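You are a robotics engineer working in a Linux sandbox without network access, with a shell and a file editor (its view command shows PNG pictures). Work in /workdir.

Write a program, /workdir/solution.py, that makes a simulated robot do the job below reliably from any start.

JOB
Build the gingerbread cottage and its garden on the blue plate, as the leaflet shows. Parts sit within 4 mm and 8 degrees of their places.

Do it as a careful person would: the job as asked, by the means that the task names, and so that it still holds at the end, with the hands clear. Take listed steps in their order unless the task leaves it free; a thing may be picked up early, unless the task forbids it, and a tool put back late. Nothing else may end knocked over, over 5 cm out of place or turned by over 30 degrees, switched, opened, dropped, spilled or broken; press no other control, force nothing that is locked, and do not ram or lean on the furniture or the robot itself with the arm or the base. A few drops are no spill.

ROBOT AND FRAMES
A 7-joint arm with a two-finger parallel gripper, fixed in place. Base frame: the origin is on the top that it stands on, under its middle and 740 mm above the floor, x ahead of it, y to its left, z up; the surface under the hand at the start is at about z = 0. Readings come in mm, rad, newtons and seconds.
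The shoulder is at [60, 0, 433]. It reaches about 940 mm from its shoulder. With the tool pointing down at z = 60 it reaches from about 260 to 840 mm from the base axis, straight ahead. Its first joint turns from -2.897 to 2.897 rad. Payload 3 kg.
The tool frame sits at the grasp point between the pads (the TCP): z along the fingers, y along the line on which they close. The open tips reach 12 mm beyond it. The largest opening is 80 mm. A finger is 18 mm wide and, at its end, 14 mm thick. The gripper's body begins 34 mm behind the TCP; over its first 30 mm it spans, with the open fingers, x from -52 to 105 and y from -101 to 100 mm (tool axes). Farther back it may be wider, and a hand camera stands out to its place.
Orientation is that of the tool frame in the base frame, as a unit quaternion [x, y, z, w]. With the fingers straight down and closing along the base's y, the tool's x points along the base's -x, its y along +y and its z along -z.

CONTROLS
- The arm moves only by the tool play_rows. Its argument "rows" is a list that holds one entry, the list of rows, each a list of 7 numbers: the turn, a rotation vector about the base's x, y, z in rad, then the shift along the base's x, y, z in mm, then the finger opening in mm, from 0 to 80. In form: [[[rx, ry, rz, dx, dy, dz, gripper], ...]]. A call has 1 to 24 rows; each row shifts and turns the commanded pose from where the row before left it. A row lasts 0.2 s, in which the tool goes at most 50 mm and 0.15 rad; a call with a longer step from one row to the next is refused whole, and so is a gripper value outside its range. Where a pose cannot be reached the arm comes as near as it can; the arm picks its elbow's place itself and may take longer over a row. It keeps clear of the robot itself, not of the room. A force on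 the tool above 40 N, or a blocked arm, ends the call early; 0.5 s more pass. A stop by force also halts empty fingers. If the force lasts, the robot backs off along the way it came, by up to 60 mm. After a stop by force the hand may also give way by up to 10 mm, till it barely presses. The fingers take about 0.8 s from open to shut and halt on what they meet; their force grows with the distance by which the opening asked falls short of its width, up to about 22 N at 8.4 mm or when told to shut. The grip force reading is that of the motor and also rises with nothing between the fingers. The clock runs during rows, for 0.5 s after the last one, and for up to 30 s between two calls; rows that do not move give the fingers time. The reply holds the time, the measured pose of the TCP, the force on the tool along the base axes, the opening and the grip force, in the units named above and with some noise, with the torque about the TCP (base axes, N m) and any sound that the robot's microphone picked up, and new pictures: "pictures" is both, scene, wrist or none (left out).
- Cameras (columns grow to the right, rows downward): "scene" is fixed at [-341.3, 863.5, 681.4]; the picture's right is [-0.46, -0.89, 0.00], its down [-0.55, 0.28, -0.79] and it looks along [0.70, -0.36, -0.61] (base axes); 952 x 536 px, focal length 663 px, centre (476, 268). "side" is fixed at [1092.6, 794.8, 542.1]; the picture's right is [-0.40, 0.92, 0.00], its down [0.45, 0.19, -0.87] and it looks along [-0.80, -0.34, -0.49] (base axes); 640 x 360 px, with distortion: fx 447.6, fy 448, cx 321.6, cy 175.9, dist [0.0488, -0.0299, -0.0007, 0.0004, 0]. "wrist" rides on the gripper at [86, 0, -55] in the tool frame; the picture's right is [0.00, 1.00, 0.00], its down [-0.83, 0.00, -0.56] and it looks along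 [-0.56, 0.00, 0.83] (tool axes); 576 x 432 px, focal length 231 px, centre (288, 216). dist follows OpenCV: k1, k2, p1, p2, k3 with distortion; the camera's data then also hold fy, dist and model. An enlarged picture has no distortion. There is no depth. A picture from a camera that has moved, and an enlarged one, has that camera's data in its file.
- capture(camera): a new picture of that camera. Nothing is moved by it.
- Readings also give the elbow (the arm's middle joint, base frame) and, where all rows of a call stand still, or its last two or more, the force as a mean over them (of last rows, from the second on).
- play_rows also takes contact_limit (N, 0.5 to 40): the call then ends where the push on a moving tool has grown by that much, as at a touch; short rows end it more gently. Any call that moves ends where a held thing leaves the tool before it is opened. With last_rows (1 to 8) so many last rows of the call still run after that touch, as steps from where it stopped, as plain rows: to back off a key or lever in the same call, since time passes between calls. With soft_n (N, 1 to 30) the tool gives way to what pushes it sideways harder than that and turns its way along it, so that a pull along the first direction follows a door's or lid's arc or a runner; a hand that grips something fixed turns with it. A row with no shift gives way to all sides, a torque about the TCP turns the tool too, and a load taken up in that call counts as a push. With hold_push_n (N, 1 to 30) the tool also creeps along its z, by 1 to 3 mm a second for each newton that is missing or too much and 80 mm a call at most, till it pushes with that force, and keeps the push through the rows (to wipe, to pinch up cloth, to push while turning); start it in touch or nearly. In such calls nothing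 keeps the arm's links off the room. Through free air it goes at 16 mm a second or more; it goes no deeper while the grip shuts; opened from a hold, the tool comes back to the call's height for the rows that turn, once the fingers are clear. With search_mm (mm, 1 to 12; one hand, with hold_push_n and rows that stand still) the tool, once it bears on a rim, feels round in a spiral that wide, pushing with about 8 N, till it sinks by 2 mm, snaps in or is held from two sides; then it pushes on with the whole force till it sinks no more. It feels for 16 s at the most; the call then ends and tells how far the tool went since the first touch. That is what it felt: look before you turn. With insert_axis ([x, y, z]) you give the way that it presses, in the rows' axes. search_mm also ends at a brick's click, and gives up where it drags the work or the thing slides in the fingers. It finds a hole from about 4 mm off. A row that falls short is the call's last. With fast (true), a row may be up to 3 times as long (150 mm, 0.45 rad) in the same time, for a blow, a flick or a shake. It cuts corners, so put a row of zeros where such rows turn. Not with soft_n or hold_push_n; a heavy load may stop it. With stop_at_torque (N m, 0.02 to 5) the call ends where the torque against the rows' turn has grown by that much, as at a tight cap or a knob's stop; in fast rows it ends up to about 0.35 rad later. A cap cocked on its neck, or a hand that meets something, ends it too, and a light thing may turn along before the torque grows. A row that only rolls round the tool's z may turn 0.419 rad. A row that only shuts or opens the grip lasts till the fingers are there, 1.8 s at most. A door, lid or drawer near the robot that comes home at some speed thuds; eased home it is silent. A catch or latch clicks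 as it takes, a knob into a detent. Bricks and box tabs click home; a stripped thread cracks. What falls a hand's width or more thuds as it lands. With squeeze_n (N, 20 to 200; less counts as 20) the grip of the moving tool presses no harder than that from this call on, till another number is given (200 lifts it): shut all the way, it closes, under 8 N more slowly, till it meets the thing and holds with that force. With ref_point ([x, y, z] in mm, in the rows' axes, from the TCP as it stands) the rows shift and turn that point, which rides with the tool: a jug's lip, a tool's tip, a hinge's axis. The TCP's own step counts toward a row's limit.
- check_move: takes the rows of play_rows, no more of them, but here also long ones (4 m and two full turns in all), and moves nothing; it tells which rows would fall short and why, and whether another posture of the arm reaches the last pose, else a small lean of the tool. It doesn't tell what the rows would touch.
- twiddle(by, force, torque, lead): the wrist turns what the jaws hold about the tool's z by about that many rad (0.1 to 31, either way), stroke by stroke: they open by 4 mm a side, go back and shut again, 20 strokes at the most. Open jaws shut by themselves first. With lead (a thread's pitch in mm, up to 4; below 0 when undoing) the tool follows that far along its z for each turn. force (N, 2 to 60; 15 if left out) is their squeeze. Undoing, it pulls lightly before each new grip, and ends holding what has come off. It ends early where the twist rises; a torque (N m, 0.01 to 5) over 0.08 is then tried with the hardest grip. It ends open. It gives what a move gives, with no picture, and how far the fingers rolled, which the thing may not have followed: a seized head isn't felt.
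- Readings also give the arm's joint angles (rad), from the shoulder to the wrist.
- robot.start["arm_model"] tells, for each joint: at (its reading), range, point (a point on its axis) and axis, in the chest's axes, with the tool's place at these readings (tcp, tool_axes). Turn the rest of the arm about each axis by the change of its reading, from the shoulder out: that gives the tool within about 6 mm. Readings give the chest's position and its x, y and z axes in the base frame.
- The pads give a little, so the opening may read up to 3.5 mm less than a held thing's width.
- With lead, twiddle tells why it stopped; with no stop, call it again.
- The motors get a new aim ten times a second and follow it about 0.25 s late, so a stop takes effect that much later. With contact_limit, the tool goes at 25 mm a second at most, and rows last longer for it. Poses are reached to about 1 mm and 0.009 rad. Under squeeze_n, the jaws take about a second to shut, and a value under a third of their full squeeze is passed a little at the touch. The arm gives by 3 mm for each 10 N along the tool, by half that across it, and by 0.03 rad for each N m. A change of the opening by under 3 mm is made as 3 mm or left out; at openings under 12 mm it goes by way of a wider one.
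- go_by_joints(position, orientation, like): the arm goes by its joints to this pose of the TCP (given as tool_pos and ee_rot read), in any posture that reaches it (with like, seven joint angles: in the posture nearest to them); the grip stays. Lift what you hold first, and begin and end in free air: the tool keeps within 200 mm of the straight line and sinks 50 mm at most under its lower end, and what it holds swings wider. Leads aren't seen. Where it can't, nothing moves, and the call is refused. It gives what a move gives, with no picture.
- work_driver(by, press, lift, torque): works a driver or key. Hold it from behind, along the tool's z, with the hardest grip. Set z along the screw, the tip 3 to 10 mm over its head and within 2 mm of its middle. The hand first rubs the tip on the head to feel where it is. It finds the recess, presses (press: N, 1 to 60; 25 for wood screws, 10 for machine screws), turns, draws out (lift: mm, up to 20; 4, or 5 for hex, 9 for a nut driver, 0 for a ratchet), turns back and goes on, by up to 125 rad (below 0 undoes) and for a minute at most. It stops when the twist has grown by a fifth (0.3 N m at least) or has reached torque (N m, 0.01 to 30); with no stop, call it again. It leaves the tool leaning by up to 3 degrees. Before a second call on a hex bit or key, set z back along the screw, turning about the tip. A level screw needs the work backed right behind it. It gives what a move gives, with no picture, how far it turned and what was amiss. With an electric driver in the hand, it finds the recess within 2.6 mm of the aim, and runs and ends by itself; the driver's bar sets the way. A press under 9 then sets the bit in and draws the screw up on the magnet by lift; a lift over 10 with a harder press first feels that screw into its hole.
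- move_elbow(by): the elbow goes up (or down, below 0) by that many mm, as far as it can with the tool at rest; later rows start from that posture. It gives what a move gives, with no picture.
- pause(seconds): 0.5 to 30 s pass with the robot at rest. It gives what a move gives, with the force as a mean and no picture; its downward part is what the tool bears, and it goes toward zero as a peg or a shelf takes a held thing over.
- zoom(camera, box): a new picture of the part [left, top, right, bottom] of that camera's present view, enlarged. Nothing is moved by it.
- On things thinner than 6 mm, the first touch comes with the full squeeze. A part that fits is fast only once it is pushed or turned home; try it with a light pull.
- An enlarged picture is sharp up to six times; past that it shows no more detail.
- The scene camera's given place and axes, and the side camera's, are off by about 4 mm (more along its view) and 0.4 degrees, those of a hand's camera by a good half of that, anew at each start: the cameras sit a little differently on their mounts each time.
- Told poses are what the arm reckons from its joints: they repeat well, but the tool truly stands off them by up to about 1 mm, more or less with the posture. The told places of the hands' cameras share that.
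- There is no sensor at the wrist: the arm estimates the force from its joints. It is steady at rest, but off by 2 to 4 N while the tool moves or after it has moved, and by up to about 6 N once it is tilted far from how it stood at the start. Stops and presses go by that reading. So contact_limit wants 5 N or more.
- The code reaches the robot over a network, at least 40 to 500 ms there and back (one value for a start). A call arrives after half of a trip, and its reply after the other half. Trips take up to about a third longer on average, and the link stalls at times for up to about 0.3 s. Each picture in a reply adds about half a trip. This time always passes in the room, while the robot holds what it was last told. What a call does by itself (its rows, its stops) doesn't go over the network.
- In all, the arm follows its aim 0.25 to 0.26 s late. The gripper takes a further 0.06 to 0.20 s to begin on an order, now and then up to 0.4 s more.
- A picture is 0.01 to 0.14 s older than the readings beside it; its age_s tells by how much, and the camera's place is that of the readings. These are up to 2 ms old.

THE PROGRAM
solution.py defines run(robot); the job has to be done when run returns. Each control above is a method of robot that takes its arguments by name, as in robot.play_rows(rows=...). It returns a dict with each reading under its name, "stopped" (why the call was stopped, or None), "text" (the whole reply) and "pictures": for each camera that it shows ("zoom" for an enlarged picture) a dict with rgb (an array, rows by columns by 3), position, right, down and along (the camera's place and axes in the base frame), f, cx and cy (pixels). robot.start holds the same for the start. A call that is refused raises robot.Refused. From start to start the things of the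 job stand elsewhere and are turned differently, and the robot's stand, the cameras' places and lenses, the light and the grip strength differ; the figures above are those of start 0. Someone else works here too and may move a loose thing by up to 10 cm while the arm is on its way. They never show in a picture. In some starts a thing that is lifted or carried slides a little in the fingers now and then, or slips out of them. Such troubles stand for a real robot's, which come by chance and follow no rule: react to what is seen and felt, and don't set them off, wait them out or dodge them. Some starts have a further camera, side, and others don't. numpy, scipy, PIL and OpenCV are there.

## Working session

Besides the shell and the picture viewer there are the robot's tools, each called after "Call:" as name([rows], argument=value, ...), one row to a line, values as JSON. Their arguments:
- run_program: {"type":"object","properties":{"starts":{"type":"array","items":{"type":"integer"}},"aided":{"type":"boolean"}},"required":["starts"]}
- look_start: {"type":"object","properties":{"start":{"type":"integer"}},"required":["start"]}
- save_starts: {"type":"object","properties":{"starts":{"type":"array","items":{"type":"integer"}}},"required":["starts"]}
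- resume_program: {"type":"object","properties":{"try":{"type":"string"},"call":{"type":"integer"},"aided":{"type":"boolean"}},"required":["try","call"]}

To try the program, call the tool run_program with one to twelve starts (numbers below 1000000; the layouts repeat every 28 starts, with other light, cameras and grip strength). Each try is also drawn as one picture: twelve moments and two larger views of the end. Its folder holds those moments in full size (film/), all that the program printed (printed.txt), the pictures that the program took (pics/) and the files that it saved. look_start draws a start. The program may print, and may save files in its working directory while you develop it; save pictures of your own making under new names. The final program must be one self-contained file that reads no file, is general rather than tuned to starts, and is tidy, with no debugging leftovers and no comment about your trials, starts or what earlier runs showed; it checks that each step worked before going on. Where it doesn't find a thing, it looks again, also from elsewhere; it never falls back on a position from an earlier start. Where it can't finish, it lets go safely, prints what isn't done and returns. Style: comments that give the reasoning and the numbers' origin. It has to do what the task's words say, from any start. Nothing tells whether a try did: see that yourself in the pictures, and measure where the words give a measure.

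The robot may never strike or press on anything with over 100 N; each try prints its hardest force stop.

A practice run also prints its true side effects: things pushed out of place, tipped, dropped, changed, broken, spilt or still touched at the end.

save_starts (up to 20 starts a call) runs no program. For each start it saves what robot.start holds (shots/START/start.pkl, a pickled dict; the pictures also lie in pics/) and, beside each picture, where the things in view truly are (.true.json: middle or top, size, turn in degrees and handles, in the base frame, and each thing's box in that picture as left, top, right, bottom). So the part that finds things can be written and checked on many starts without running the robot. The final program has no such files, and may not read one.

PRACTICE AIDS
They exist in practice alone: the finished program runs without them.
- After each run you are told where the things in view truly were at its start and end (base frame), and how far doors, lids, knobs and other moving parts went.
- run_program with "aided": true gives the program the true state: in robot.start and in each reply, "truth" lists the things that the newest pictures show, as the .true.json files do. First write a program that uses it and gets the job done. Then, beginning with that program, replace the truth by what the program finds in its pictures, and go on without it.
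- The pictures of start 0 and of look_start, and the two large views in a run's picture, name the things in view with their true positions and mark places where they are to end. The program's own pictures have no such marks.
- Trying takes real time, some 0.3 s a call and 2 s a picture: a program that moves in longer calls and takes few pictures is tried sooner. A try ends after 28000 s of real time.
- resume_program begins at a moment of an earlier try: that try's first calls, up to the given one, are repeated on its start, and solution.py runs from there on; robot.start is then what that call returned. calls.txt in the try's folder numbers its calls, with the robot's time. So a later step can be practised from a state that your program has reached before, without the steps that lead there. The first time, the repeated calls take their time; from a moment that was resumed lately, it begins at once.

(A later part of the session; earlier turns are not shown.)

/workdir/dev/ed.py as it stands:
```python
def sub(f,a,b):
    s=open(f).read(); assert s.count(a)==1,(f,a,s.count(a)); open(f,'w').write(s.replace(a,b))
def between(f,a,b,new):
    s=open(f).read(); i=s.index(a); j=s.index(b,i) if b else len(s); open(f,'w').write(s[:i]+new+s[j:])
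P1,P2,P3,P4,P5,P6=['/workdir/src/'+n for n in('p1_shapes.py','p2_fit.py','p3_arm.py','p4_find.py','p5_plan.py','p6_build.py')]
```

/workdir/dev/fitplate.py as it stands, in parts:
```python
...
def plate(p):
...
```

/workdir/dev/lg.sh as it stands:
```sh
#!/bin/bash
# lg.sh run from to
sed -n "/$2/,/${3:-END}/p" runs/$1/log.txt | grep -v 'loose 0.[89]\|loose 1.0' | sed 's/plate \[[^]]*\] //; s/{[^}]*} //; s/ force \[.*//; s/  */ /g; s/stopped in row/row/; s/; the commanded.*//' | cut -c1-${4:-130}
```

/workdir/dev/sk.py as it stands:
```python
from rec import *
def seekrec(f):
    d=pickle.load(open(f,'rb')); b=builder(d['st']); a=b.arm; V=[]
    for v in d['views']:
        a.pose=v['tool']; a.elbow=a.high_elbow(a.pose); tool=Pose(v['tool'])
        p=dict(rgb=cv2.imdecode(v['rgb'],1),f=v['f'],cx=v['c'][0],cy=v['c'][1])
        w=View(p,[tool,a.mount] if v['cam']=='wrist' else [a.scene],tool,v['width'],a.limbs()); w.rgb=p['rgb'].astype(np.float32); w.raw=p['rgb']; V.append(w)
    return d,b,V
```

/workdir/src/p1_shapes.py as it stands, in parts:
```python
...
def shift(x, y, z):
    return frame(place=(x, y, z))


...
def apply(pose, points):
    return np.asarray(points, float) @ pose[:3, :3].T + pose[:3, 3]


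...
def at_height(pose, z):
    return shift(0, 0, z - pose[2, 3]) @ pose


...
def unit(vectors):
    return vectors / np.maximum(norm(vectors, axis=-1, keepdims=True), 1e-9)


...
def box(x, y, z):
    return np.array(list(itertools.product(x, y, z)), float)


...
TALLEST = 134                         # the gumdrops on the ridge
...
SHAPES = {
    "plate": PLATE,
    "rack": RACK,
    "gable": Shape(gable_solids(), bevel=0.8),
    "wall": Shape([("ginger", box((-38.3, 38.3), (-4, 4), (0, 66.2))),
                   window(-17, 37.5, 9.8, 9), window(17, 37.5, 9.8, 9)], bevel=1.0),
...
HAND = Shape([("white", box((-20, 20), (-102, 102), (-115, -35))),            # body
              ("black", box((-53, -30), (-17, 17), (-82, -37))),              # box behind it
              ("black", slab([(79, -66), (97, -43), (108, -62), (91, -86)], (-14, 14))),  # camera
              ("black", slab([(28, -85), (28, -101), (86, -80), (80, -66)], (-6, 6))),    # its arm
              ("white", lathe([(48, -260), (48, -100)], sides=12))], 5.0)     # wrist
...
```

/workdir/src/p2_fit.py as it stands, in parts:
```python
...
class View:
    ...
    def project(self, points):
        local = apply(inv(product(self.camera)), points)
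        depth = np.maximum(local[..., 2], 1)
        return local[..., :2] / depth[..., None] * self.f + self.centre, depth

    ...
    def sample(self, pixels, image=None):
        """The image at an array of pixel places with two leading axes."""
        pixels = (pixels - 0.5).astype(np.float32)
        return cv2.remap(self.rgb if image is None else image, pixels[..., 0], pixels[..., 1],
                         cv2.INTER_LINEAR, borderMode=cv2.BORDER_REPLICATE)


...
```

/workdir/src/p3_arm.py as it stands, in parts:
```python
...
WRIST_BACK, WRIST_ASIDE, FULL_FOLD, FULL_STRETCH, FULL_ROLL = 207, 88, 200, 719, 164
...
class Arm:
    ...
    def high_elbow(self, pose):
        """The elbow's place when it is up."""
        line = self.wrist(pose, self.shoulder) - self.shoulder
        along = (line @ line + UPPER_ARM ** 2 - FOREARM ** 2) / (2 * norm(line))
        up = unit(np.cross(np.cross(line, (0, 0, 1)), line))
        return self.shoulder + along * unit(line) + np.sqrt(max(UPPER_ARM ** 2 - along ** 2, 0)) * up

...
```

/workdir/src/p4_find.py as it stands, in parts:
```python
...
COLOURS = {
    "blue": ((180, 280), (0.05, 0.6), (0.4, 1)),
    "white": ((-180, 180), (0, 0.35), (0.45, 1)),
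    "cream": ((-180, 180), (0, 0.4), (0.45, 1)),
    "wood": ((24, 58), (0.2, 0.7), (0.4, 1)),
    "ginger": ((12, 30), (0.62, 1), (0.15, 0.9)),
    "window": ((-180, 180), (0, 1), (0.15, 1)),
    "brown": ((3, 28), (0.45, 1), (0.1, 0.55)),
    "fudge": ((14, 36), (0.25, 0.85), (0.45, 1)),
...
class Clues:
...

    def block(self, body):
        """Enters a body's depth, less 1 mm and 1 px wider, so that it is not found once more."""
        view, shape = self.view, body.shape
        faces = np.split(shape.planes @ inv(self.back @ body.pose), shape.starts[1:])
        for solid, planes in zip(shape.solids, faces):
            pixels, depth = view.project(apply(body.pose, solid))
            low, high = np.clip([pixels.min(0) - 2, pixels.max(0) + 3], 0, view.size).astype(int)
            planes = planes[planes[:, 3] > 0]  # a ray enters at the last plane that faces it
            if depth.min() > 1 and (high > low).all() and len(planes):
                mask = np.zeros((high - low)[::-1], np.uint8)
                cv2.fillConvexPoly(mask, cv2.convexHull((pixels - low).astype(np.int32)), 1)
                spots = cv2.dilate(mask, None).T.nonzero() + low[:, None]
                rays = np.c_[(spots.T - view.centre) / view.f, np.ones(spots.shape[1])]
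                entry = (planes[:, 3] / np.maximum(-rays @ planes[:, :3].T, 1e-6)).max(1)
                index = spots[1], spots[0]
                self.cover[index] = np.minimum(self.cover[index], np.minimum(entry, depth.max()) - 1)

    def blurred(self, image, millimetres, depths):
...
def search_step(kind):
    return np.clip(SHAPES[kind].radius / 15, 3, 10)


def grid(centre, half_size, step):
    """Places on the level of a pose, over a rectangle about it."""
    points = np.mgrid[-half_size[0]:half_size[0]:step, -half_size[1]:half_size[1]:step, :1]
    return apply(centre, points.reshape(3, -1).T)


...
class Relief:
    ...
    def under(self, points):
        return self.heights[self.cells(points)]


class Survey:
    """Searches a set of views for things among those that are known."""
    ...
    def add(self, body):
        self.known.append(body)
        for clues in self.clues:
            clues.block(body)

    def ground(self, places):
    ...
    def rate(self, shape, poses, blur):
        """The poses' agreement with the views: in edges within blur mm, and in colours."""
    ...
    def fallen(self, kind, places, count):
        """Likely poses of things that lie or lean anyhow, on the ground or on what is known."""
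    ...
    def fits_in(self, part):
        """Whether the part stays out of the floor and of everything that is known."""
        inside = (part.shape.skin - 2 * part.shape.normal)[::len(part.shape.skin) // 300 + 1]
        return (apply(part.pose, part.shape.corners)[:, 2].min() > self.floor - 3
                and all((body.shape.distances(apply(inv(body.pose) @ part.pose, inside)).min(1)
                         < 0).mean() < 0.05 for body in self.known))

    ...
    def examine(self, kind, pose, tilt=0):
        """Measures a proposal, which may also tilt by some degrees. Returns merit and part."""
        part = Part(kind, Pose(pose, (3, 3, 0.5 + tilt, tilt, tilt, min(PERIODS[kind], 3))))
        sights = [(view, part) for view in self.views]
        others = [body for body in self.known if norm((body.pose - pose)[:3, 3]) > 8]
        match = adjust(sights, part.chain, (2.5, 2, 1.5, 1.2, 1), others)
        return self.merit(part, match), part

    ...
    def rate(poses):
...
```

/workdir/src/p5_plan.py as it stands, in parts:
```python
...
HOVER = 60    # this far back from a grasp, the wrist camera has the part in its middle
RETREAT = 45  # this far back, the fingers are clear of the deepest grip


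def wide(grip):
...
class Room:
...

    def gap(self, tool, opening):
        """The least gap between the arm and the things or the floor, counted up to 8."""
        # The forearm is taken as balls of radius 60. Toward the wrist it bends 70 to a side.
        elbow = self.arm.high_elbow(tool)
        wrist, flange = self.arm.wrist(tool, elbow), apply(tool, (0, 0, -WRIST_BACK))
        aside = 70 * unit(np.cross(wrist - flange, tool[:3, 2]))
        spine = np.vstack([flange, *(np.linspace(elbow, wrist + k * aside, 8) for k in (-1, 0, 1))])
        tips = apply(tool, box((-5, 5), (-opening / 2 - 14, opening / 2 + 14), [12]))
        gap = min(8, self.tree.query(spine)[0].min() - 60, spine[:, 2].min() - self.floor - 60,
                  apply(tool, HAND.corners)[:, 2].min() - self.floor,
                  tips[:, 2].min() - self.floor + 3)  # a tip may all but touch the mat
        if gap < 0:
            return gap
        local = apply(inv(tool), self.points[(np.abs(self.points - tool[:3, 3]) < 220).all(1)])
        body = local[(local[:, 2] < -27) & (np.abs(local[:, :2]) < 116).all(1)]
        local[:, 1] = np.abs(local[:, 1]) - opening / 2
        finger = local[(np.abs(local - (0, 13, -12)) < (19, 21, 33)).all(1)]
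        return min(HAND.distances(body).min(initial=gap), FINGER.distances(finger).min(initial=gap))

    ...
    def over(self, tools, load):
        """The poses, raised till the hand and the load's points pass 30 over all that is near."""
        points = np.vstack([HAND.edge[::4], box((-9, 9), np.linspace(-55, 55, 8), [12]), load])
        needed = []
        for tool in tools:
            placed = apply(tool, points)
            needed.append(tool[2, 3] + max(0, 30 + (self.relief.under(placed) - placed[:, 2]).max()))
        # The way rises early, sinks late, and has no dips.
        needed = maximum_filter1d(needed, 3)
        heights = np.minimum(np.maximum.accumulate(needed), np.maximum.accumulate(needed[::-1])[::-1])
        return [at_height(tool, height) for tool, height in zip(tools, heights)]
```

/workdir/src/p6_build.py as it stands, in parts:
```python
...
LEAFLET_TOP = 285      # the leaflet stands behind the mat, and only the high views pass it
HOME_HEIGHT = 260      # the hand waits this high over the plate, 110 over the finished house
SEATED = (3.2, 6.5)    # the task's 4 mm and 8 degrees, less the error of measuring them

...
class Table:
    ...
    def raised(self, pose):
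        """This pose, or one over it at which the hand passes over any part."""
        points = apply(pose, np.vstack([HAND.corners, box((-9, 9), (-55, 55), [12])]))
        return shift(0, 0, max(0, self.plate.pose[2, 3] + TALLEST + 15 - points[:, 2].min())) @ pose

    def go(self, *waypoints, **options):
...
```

```bash
cd /workdir; cp runs/036_start5/v0320_seek.jpg dev/a.jpg; sed -n '/STEP 19/,/held/p' runs/036_start3/log.txt | cut -c1-200; python3 - <<'E'
import cv2,numpy as np,glob
f=sorted(glob.glob('/workdir/runs/036_start3/v07[78]*.jpg')); print(f)
a=cv2.imread([x for x in f if 'held' in x][0]); cv2.imwrite('/workdir/dev/b.jpg',a)
E
```

```text
762 1072 STEP 19 cap real 1397 [ 1.7  0.7 -0.3  2.1 -0.8  0.6 -0.7]
764 1078  plan g2 seat 1.8s
767 1085  loose 1.00 [0.2 0.3 0.1 0. ] 
769 1088  loose 1.00 [-0.2 -0.2  0.1  0. ] 
771 1090  loose 1.00 [ 0.3  0.2  0.1 -0. ] 
774 1095  pinch 3 41.4/0.4 37.5 35.2/1.9
776 1102 TEXT ['the forearm leant on something, up to 13 N', 'heard: crash, thud']
780 1107  held  0.86 0.77 plate [ 0.2  0.  -0.1 -0.1] sl [0.1 0.2] part [-0.   0.   0.2 -0.   0.2 -0. ]  gain 1.6
['/workdir/runs/036_start3/v0771_loose_cap.jpg', '/workdir/runs/036_start3/v0780_held_cap.jpg', '/workdir/runs/036_start3/v0784_held_cap.jpg', '/workdir/runs/036_start3/v0788_held_cap.jpg']
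```

View /workdir/dev/a.jpg

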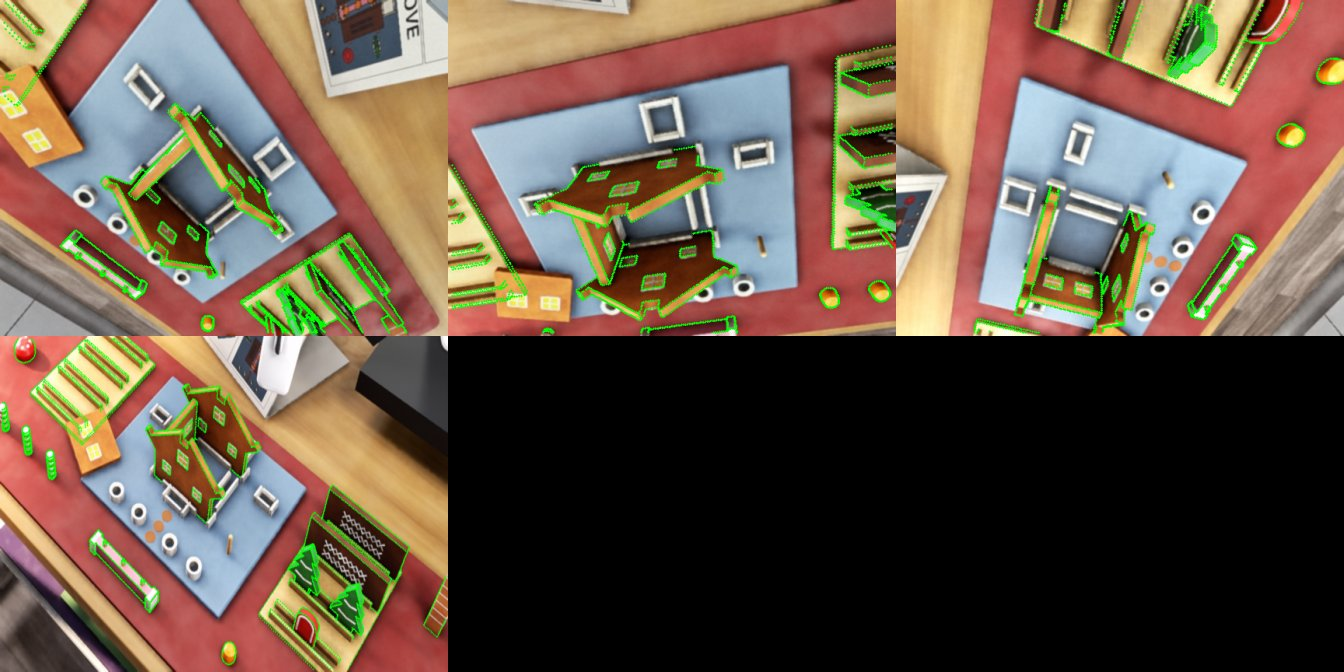

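```bash
cd /workdir/dev; export OMP_NUM_THREADS=1; cat > t.py <<'E'
from sk import *
np.set_printoptions(suppress=True,precision=2,linewidth=200)
for f in ('036_start5/s0320','036_start5/s0351'):
    d,b,V=seekrec('../runs/'+f+'.pkl'); S=Survey(V,b.floor,b.things); P=b.plate.pose; kind='wall'; shape=SHAPES[kind]
    c=np.array([[428,527,29.]])
    for v in V:
        p,_=v.project(c)
        if (p>5).all() and (p<v.size-5).all(): print(cv2.cvtColor(v.sample(p[None])/255,cv2.COLOR_RGB2HSV)[0,0],end=' ')
    print()
    places=grid(d['centre'],d['half'],search_step(kind))
    for pose in S.fallen(kind,places,6):
        m,part=S.examine(kind,pose,4); (e,),(c,)=S.rate(shape,part.pose[None],.8)
        print('  ',apply(part.pose,shape.middle),'tilt %.0f'%np.degrees(np.arccos(part.pose[2,2])),'merit %.2f e %.2f c %.2f'%(m,e,c),S.fits_in(part))
E
python3 t.py
```

```text
[30.7   0.69  0.87] [31.83  0.67  0.88] [30.37  0.67  0.94] 
   [272.63 483.89  56.37] tilt 17 merit 0.12 e 0.26 c 0.80 False
   [275.   484.25  53.06] tilt 163 merit 0.10 e 0.28 c 0.70 False
   [268.64 484.49  61.96] tilt 115 merit 0.00 e 0.20 c 0.79 False
   [274.48 486.49  56.43] tilt 124 merit 0.10 e 0.26 c 0.72 False
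   [274.95 483.04  56.24] tilt 16 merit 0.12 e 0.26 c 0.81 False
   [273.16 485.7   62.17] tilt 130 merit 0.00 e 0.21 c 0.79 False
[30.8   0.64  0.87] [30.2   0.71  0.83] [28.69  0.71  0.82] [26.8   0.7   0.87] [31.31  0.71  0.88] [31.95  0.68  0.9 ] [31.68  0.7   0.93] [30.36  0.67  0.95] [29.51  0.68  0.93] 
   [258.84 405.03  60.76] tilt 174 merit 0.16 e 0.34 c 0.81 False
   [262.86 405.51  53.67] tilt 169 merit 0.14 e 0.26 c 0.80 False
   [263.13 406.71  54.39] tilt 11 merit 0.12 e 0.26 c 0.79 False
   [270.78 406.18  64.64] tilt 174 merit 0.13 e 0.29 c 0.80 False
   [251.   405.7   69.72] tilt 90 merit 0.00 e 0.30 c 0.77 False
   [261.33 404.45  57.38] tilt 135 merit 0.14 e 0.32 c 0.79 False
```

```bash
cd /workdir/dev; cat > t2.py <<'E'
from ed import *
sub(P4,'''    def block(self, body):
        """Enters a body's depth, less 1 mm and 1 px wider, so that it is not found once more."""
''','''    def block(self, body, discount=0):
        """Enters a body's depth, less 1 mm and 1 px wider, so that it is not found once more.

        Where it shows its own colour, that may also count less for things in front of it.
        """
''')
sub(P4,'for solid, planes in zip(shape.solids, faces):','for colour, solid, planes in zip(shape.colours, shape.solids, faces):')
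sub(P4,'''                index = spots[1], spots[0]
                self.cover[index] = np.minimum(self.cover[index], np.minimum(entry, depth.max()) - 1)
''','''                x, y = spots
                self.cover[y, x] = np.minimum(self.cover[y, x], entry.clip(0, depth.max()) - 1)
                if discount and colour in COLOURS and colour not in ("blue", "wood"):  # not boards
                    own = self.likeness[list(COLOURS).index(colour), y, x]
                    self.likeness[:, y, x] *= 1 - discount * own
''')
sub(P4,'''        for clues in self.clues:
            clues.block(body)
''','''        for clues in self.clues:
            clues.block(body, 0.7)
''')
sub(P4,'"ginger": ((12, 30), (0.62, 1), (0.15, 0.9))','"ginger": ((12, 31), (0.62, 1), (0.15, 0.97))')
sub(P4,'"brown": ((3, 28), (0.45, 1), (0.1, 0.55))','"brown": ((3, 28), (0.45, 1), (0.1, 0.62))')
between(P5,'    def gap(self, tool','        if gap < 0:','''    def forearm_gap(self, tool):
        """The forearm is taken as balls of radius 60. Toward the wrist it bends 70 to a side."""
        elbow = self.arm.high_elbow(tool)
        wrist, flange = self.arm.wrist(tool, elbow), apply(tool, (0, 0, -WRIST_BACK))
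        aside = 70 * unit(np.cross(wrist - flange, tool[:3, 2]))
        spine = np.vstack([flange, *(np.linspace(elbow, wrist + k * aside, 8) for k in (-1, 0, 1))])
        return min(self.tree.query(spine)[0].min(), spine[:, 2].min() - self.floor) - 60

    def gap(self, tool, opening):
        """The least gap between the arm and the things or the floor, counted up to 8."""
        tips = apply(tool, box((-5, 5), (-opening / 2 - 14, opening / 2 + 14), [12]))
        gap = min(8, self.forearm_gap(tool), apply(tool, HAND.corners)[:, 2].min() - self.floor,
                  tips[:, 2].min() - self.floor + 3)  # a tip may all but touch the mat
''')
sub(P5,'''        """The poses, raised till the hand and the load's points pass 30 over all that is near."""''','''        """The poses, raised till the arm and the load's points pass 30 over all that is near."""''')
sub(P5,'''            needed.append(tool[2, 3] + max(0, 30 + (self.relief.under(placed) - placed[:, 2]).max()))
''','''            height = tool[2, 3] + max(0, 30 + (self.relief.under(placed) - placed[:, 2]).max())
            while height < HOME_HEIGHT and self.forearm_gap(at_height(tool, height)) < 30:
                height += 10
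            needed.append(height)
''')
sub(P5,'''RETREAT = 45  # this far back, the fingers are clear of the deepest grip
''','''RETREAT = 45  # this far back, the fingers are clear of the deepest grip
HOME_HEIGHT = 260  # at this height the arm clears the finished house however the hand leans
''')
sub(P6,'''HOME_HEIGHT = 260      # the hand waits this high over the plate, 110 over the finished house
''','')
sub(P6,'''        """This pose, or one over it at which the hand passes over any part."""
        points = apply(pose, np.vstack([HAND.corners, box((-9, 9), (-55, 55), [12])]))
        return shift(0, 0, max(0, self.plate.pose[2, 3] + TALLEST + 15 - points[:, 2].min())) @ pose
''','''        """This pose, or one over it at which the hand and the wrist pass over any part."""
        points = apply(pose, np.vstack([HAND.corners, box((-9, 9), (-55, 55), [12])]))
        lowest = min(*points[:, 2], self.arm.wrist(pose, self.arm.high_elbow(pose))[2] - 100)
        return shift(0, 0, max(0, self.plate.pose[2, 3] + TALLEST + 15 - lowest)) @ pose
''')
E
python3 t2.py; export OMP_NUM_THREADS=1; python3 t.py; cd ..;  dev/lg.sh 036_start25 'STEP 1 ' 'STEP 2' 170; grep -h pinch runs/036_start*/log.txt | awk '{print $4"/"$NF}' | sed 's,/[0-9.]*/,:,' | tr '\n' ' '
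```

```text
[30.7   0.69  0.87] [31.83  0.67  0.88] [30.37  0.67  0.94] 
   [ 75.6  507.4   46.27] tilt 108 merit 0.00 e 0.25 c 0.48 False
   [ 76.68 499.48  53.89] tilt 107 merit 0.00 e 0.23 c 0.45 True
   [ 77.18 500.79  48.81] tilt 78 merit 0.00 e 0.30 c 0.45 False
   [ 76.71 492.68  63.1 ] tilt 116 merit 0.00 e 0.22 c 0.36 True
   [ 73.42 499.27  52.48] tilt 109 merit 0.00 e 0.26 c 0.37 True
   [ 72.79 495.13  53.39] tilt 108 merit 0.00 e 0.20 c 0.41 True
[30.8   0.64  0.87] [30.2   0.71  0.83] [28.69  0.71  0.82] [26.8   0.7   0.87] [31.31  0.71  0.88] [31.95  0.68  0.9 ] [31.68  0.7   0.93] [30.36  0.67  0.95] [29.51  0.68  0.93] 
   [427.55 527.96  27.87] tilt 95 merit 0.33 e 0.52 c 0.82 True
   [427.26 527.18  26.24] tilt 89 merit 0.37 e 0.50 c 0.81 True
   [427.53 528.32  27.15] tilt 94 merit 0.32 e 0.49 c 0.82 True
   [427.32 527.21  26.12] tilt 90 merit 0.28 e 0.42 c 0.80 True
   [427.   527.46  27.09] tilt 89 merit 0.34 e 0.47 c 0.82 True
   [427.62 526.95  21.7 ] tilt 87 merit 0.20 e 0.39 c 0.82 True
 85 143 STEP 1 gable real 188 [ 0.5 0.4 -0.3 2.4 0.4 0.3 0.6]
 87 149 plan g0 seat 0.6s
108 181 STOP play_rows row 2: the held thing left the tool [-0.4, -0.2, 1.1] [706.9, -120.5, 94.5] 7.8 2.9
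108 181 pinch 14 9.5 7.8/2.1 9.9 7.8/1.7 9.9 9.5 7.8/2.9
109 182 STOP play_rows row 3: the held thing left the tool [-1.1, -0.2, -0.1] [706.8, -120.2, 114.2] 7.8 2.5
114 189 held 0.95 0.91 sl [-0.1 -0.7] part [ 0.3 0. -0.1 -0. -0. 0. ] ERR [ 0. 0. -1.] tilt 0/0 gain 1.7
118 193 held 0.95 0.95 sl [-0.5 -0.9] part [ 0.3 0. -0.1 -0. -0. 0. ] ERR [ 0. 0. -0.] tilt 1/0 gain 2.8
119 195 STOP play_rows row 1: the held thing left the tool [-0.2, -0.1, -2.1] [592.6, 97.3, 112.3] 7.8 2.4
119 195 move err [-0.4 -0.2 14.9] [-0.1 0.3 -0.2] w 7.8 2.4
122 195 held 0.95 0.96 sl [-0. -1.1] part [ 0.3 0. -0.1 -0. -0. 0. ] ERR [ 0. 0. -1.] tilt 1/0 gain 1.9
122 195 TROUBLE gable it did not go in [ 0.3 -27. 95.3]
131 203 held 0.95 0.96 sl [-0.3 -0.4] part [ 0.4 0. 1. -0.1 -0.1 -0. ] ERR [ 0. 0. -0.] tilt 1/0 gain 3.6
135 206 held 0.95 0.96 sl [-0. -1.] part [ 0.4 0. 1. -0.1 -0.1 -0. ] ERR [ 0. 0. -1.] tilt 0/0 gain 2.0
136 210 move err [-0.2 0.2 0.8] [-0. -0.2 -0.2] w 7.8 2.6
139 210 held 0.95 0.95 sl [ 0. -0.7] part [ 0.4 0. 1. -0.1 -0.1 -0. ] ERR [ 0. -0. -1.] tilt 0/0 gain 1.5
140 213 grip 16 -> 15.6 0.3
144 215 built 0.97 0.94 sl [-0.1 -0.3] part [ 0.2 0.1 -0.1 -0.1 -0.1 -0.2] ERR [ 0. -0. -0.] tilt 0/0
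155 231 review dropped unbuilt [] rid 0.93 1/1 tre 0.86 1/2 gab 0.94 1/0 gab 0.94 1/0
155 231 seek 0 missing [] 0s
155 231 STEP 2 wall real 292 [ 0.4 0.1 -0.1 2.4 0. 0.6 1. ]
50:1.5 74:1.1 62:1.4 94:1.5 42:1.8 54:1.2 3:2.8 5:2.2 3:2.6 3:2.8 15:2.4 12:1.8 24:1.2 20:2.0 3:2.9 3:2.4 4:3.2 14:2.9 14:2.8 18:2.8 10:2.9 10:2.3 3:3.0 3:3.0 3:3.5 3:3.9 3:4.0 3:2.1 6:2.4 18:1.7 3:3.2 3:2.9 4:3.4 16:2.8 6:3.2 20:2.7 6:2.9 6:3.5 3:2.6 3:4.6 3:3.2 3:3.3 3:2.7 12:2.5 6:2.7 24:2.1 3:3.0 3:1.9 34:1.7 58:1.5 30:2.3 20:2.2 
```

View /workdir/runs/036_start25/film.png

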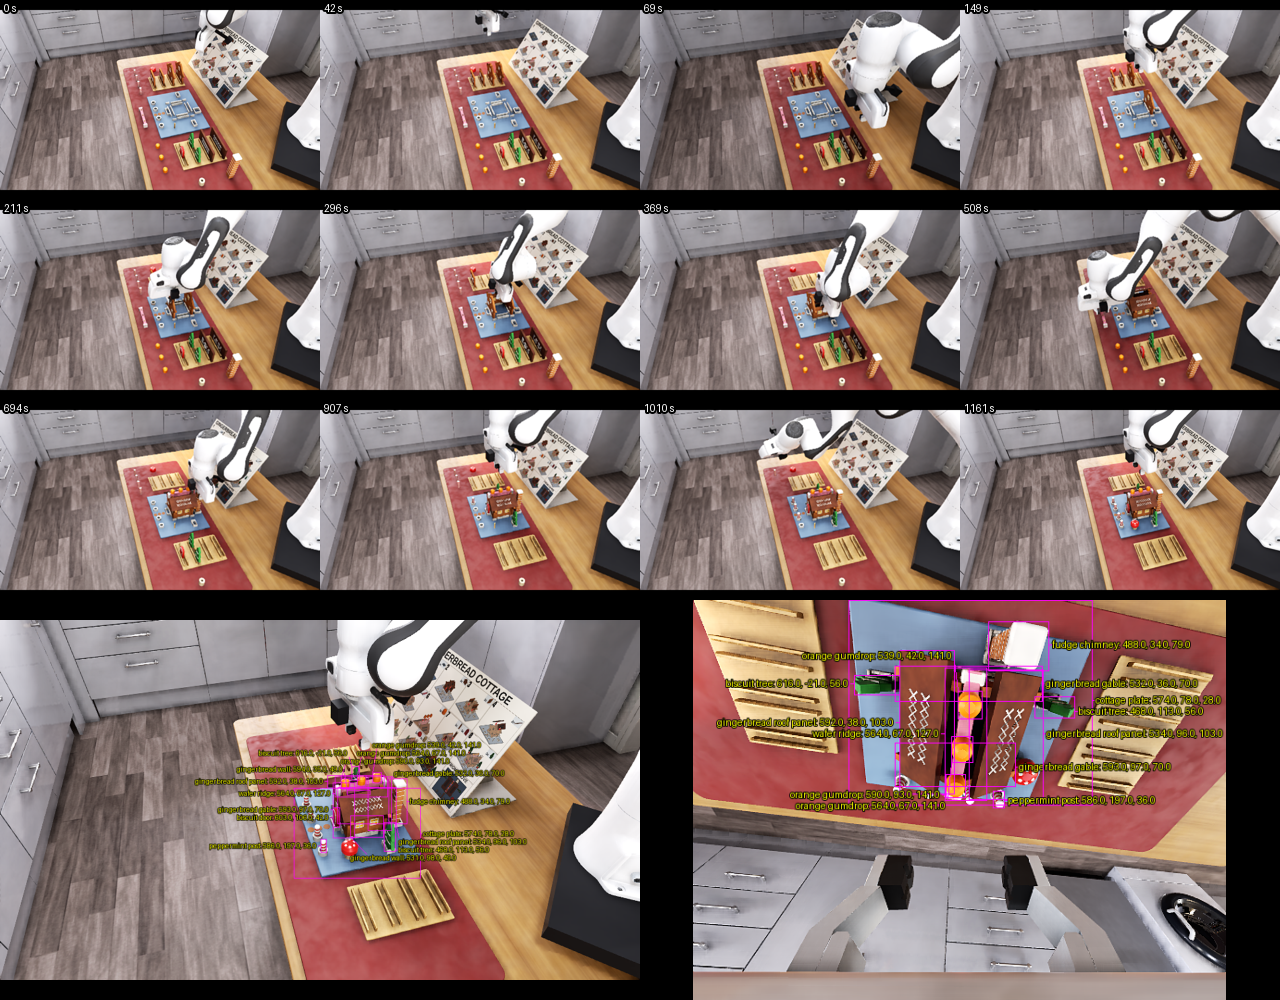

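```bash
cd /workdir; ls; wc -l src/*.py; cat mk.py
```

```text
dev
mk.py
old
pics
runs
shots
solution.py
src
start0
  308 src/p1_shapes.py
  243 src/p2_fit.py
  216 src/p3_arm.py
  400 src/p4_find.py
  224 src/p5_plan.py
  535 src/p6_build.py
   12 src/p7_run.py
 1938 total
import sys,glob,base64,pickle
# mk.py [last] [state file or -] [drops dict]
last=int(sys.argv[1]) if len(sys.argv)>1 else 20
st=open(sys.argv[2],'rb').read() if len(sys.argv)>2 and sys.argv[2]!='-' else b''
s=''.join(open(f).read() for f in sorted(glob.glob('/workdir/src/p[1-9]*.py')))+open('/workdir/dev/harness.py').read()
open('/workdir/solution.py','w').write(s+'LAST=%d\nSTATE=%r\nDROPS=%s\n'%(last,base64.b64encode(st).decode(),sys.argv[3] if len(sys.argv)>3 else '{}'))
if st: print('call',pickle.loads(st)['calls'])
```

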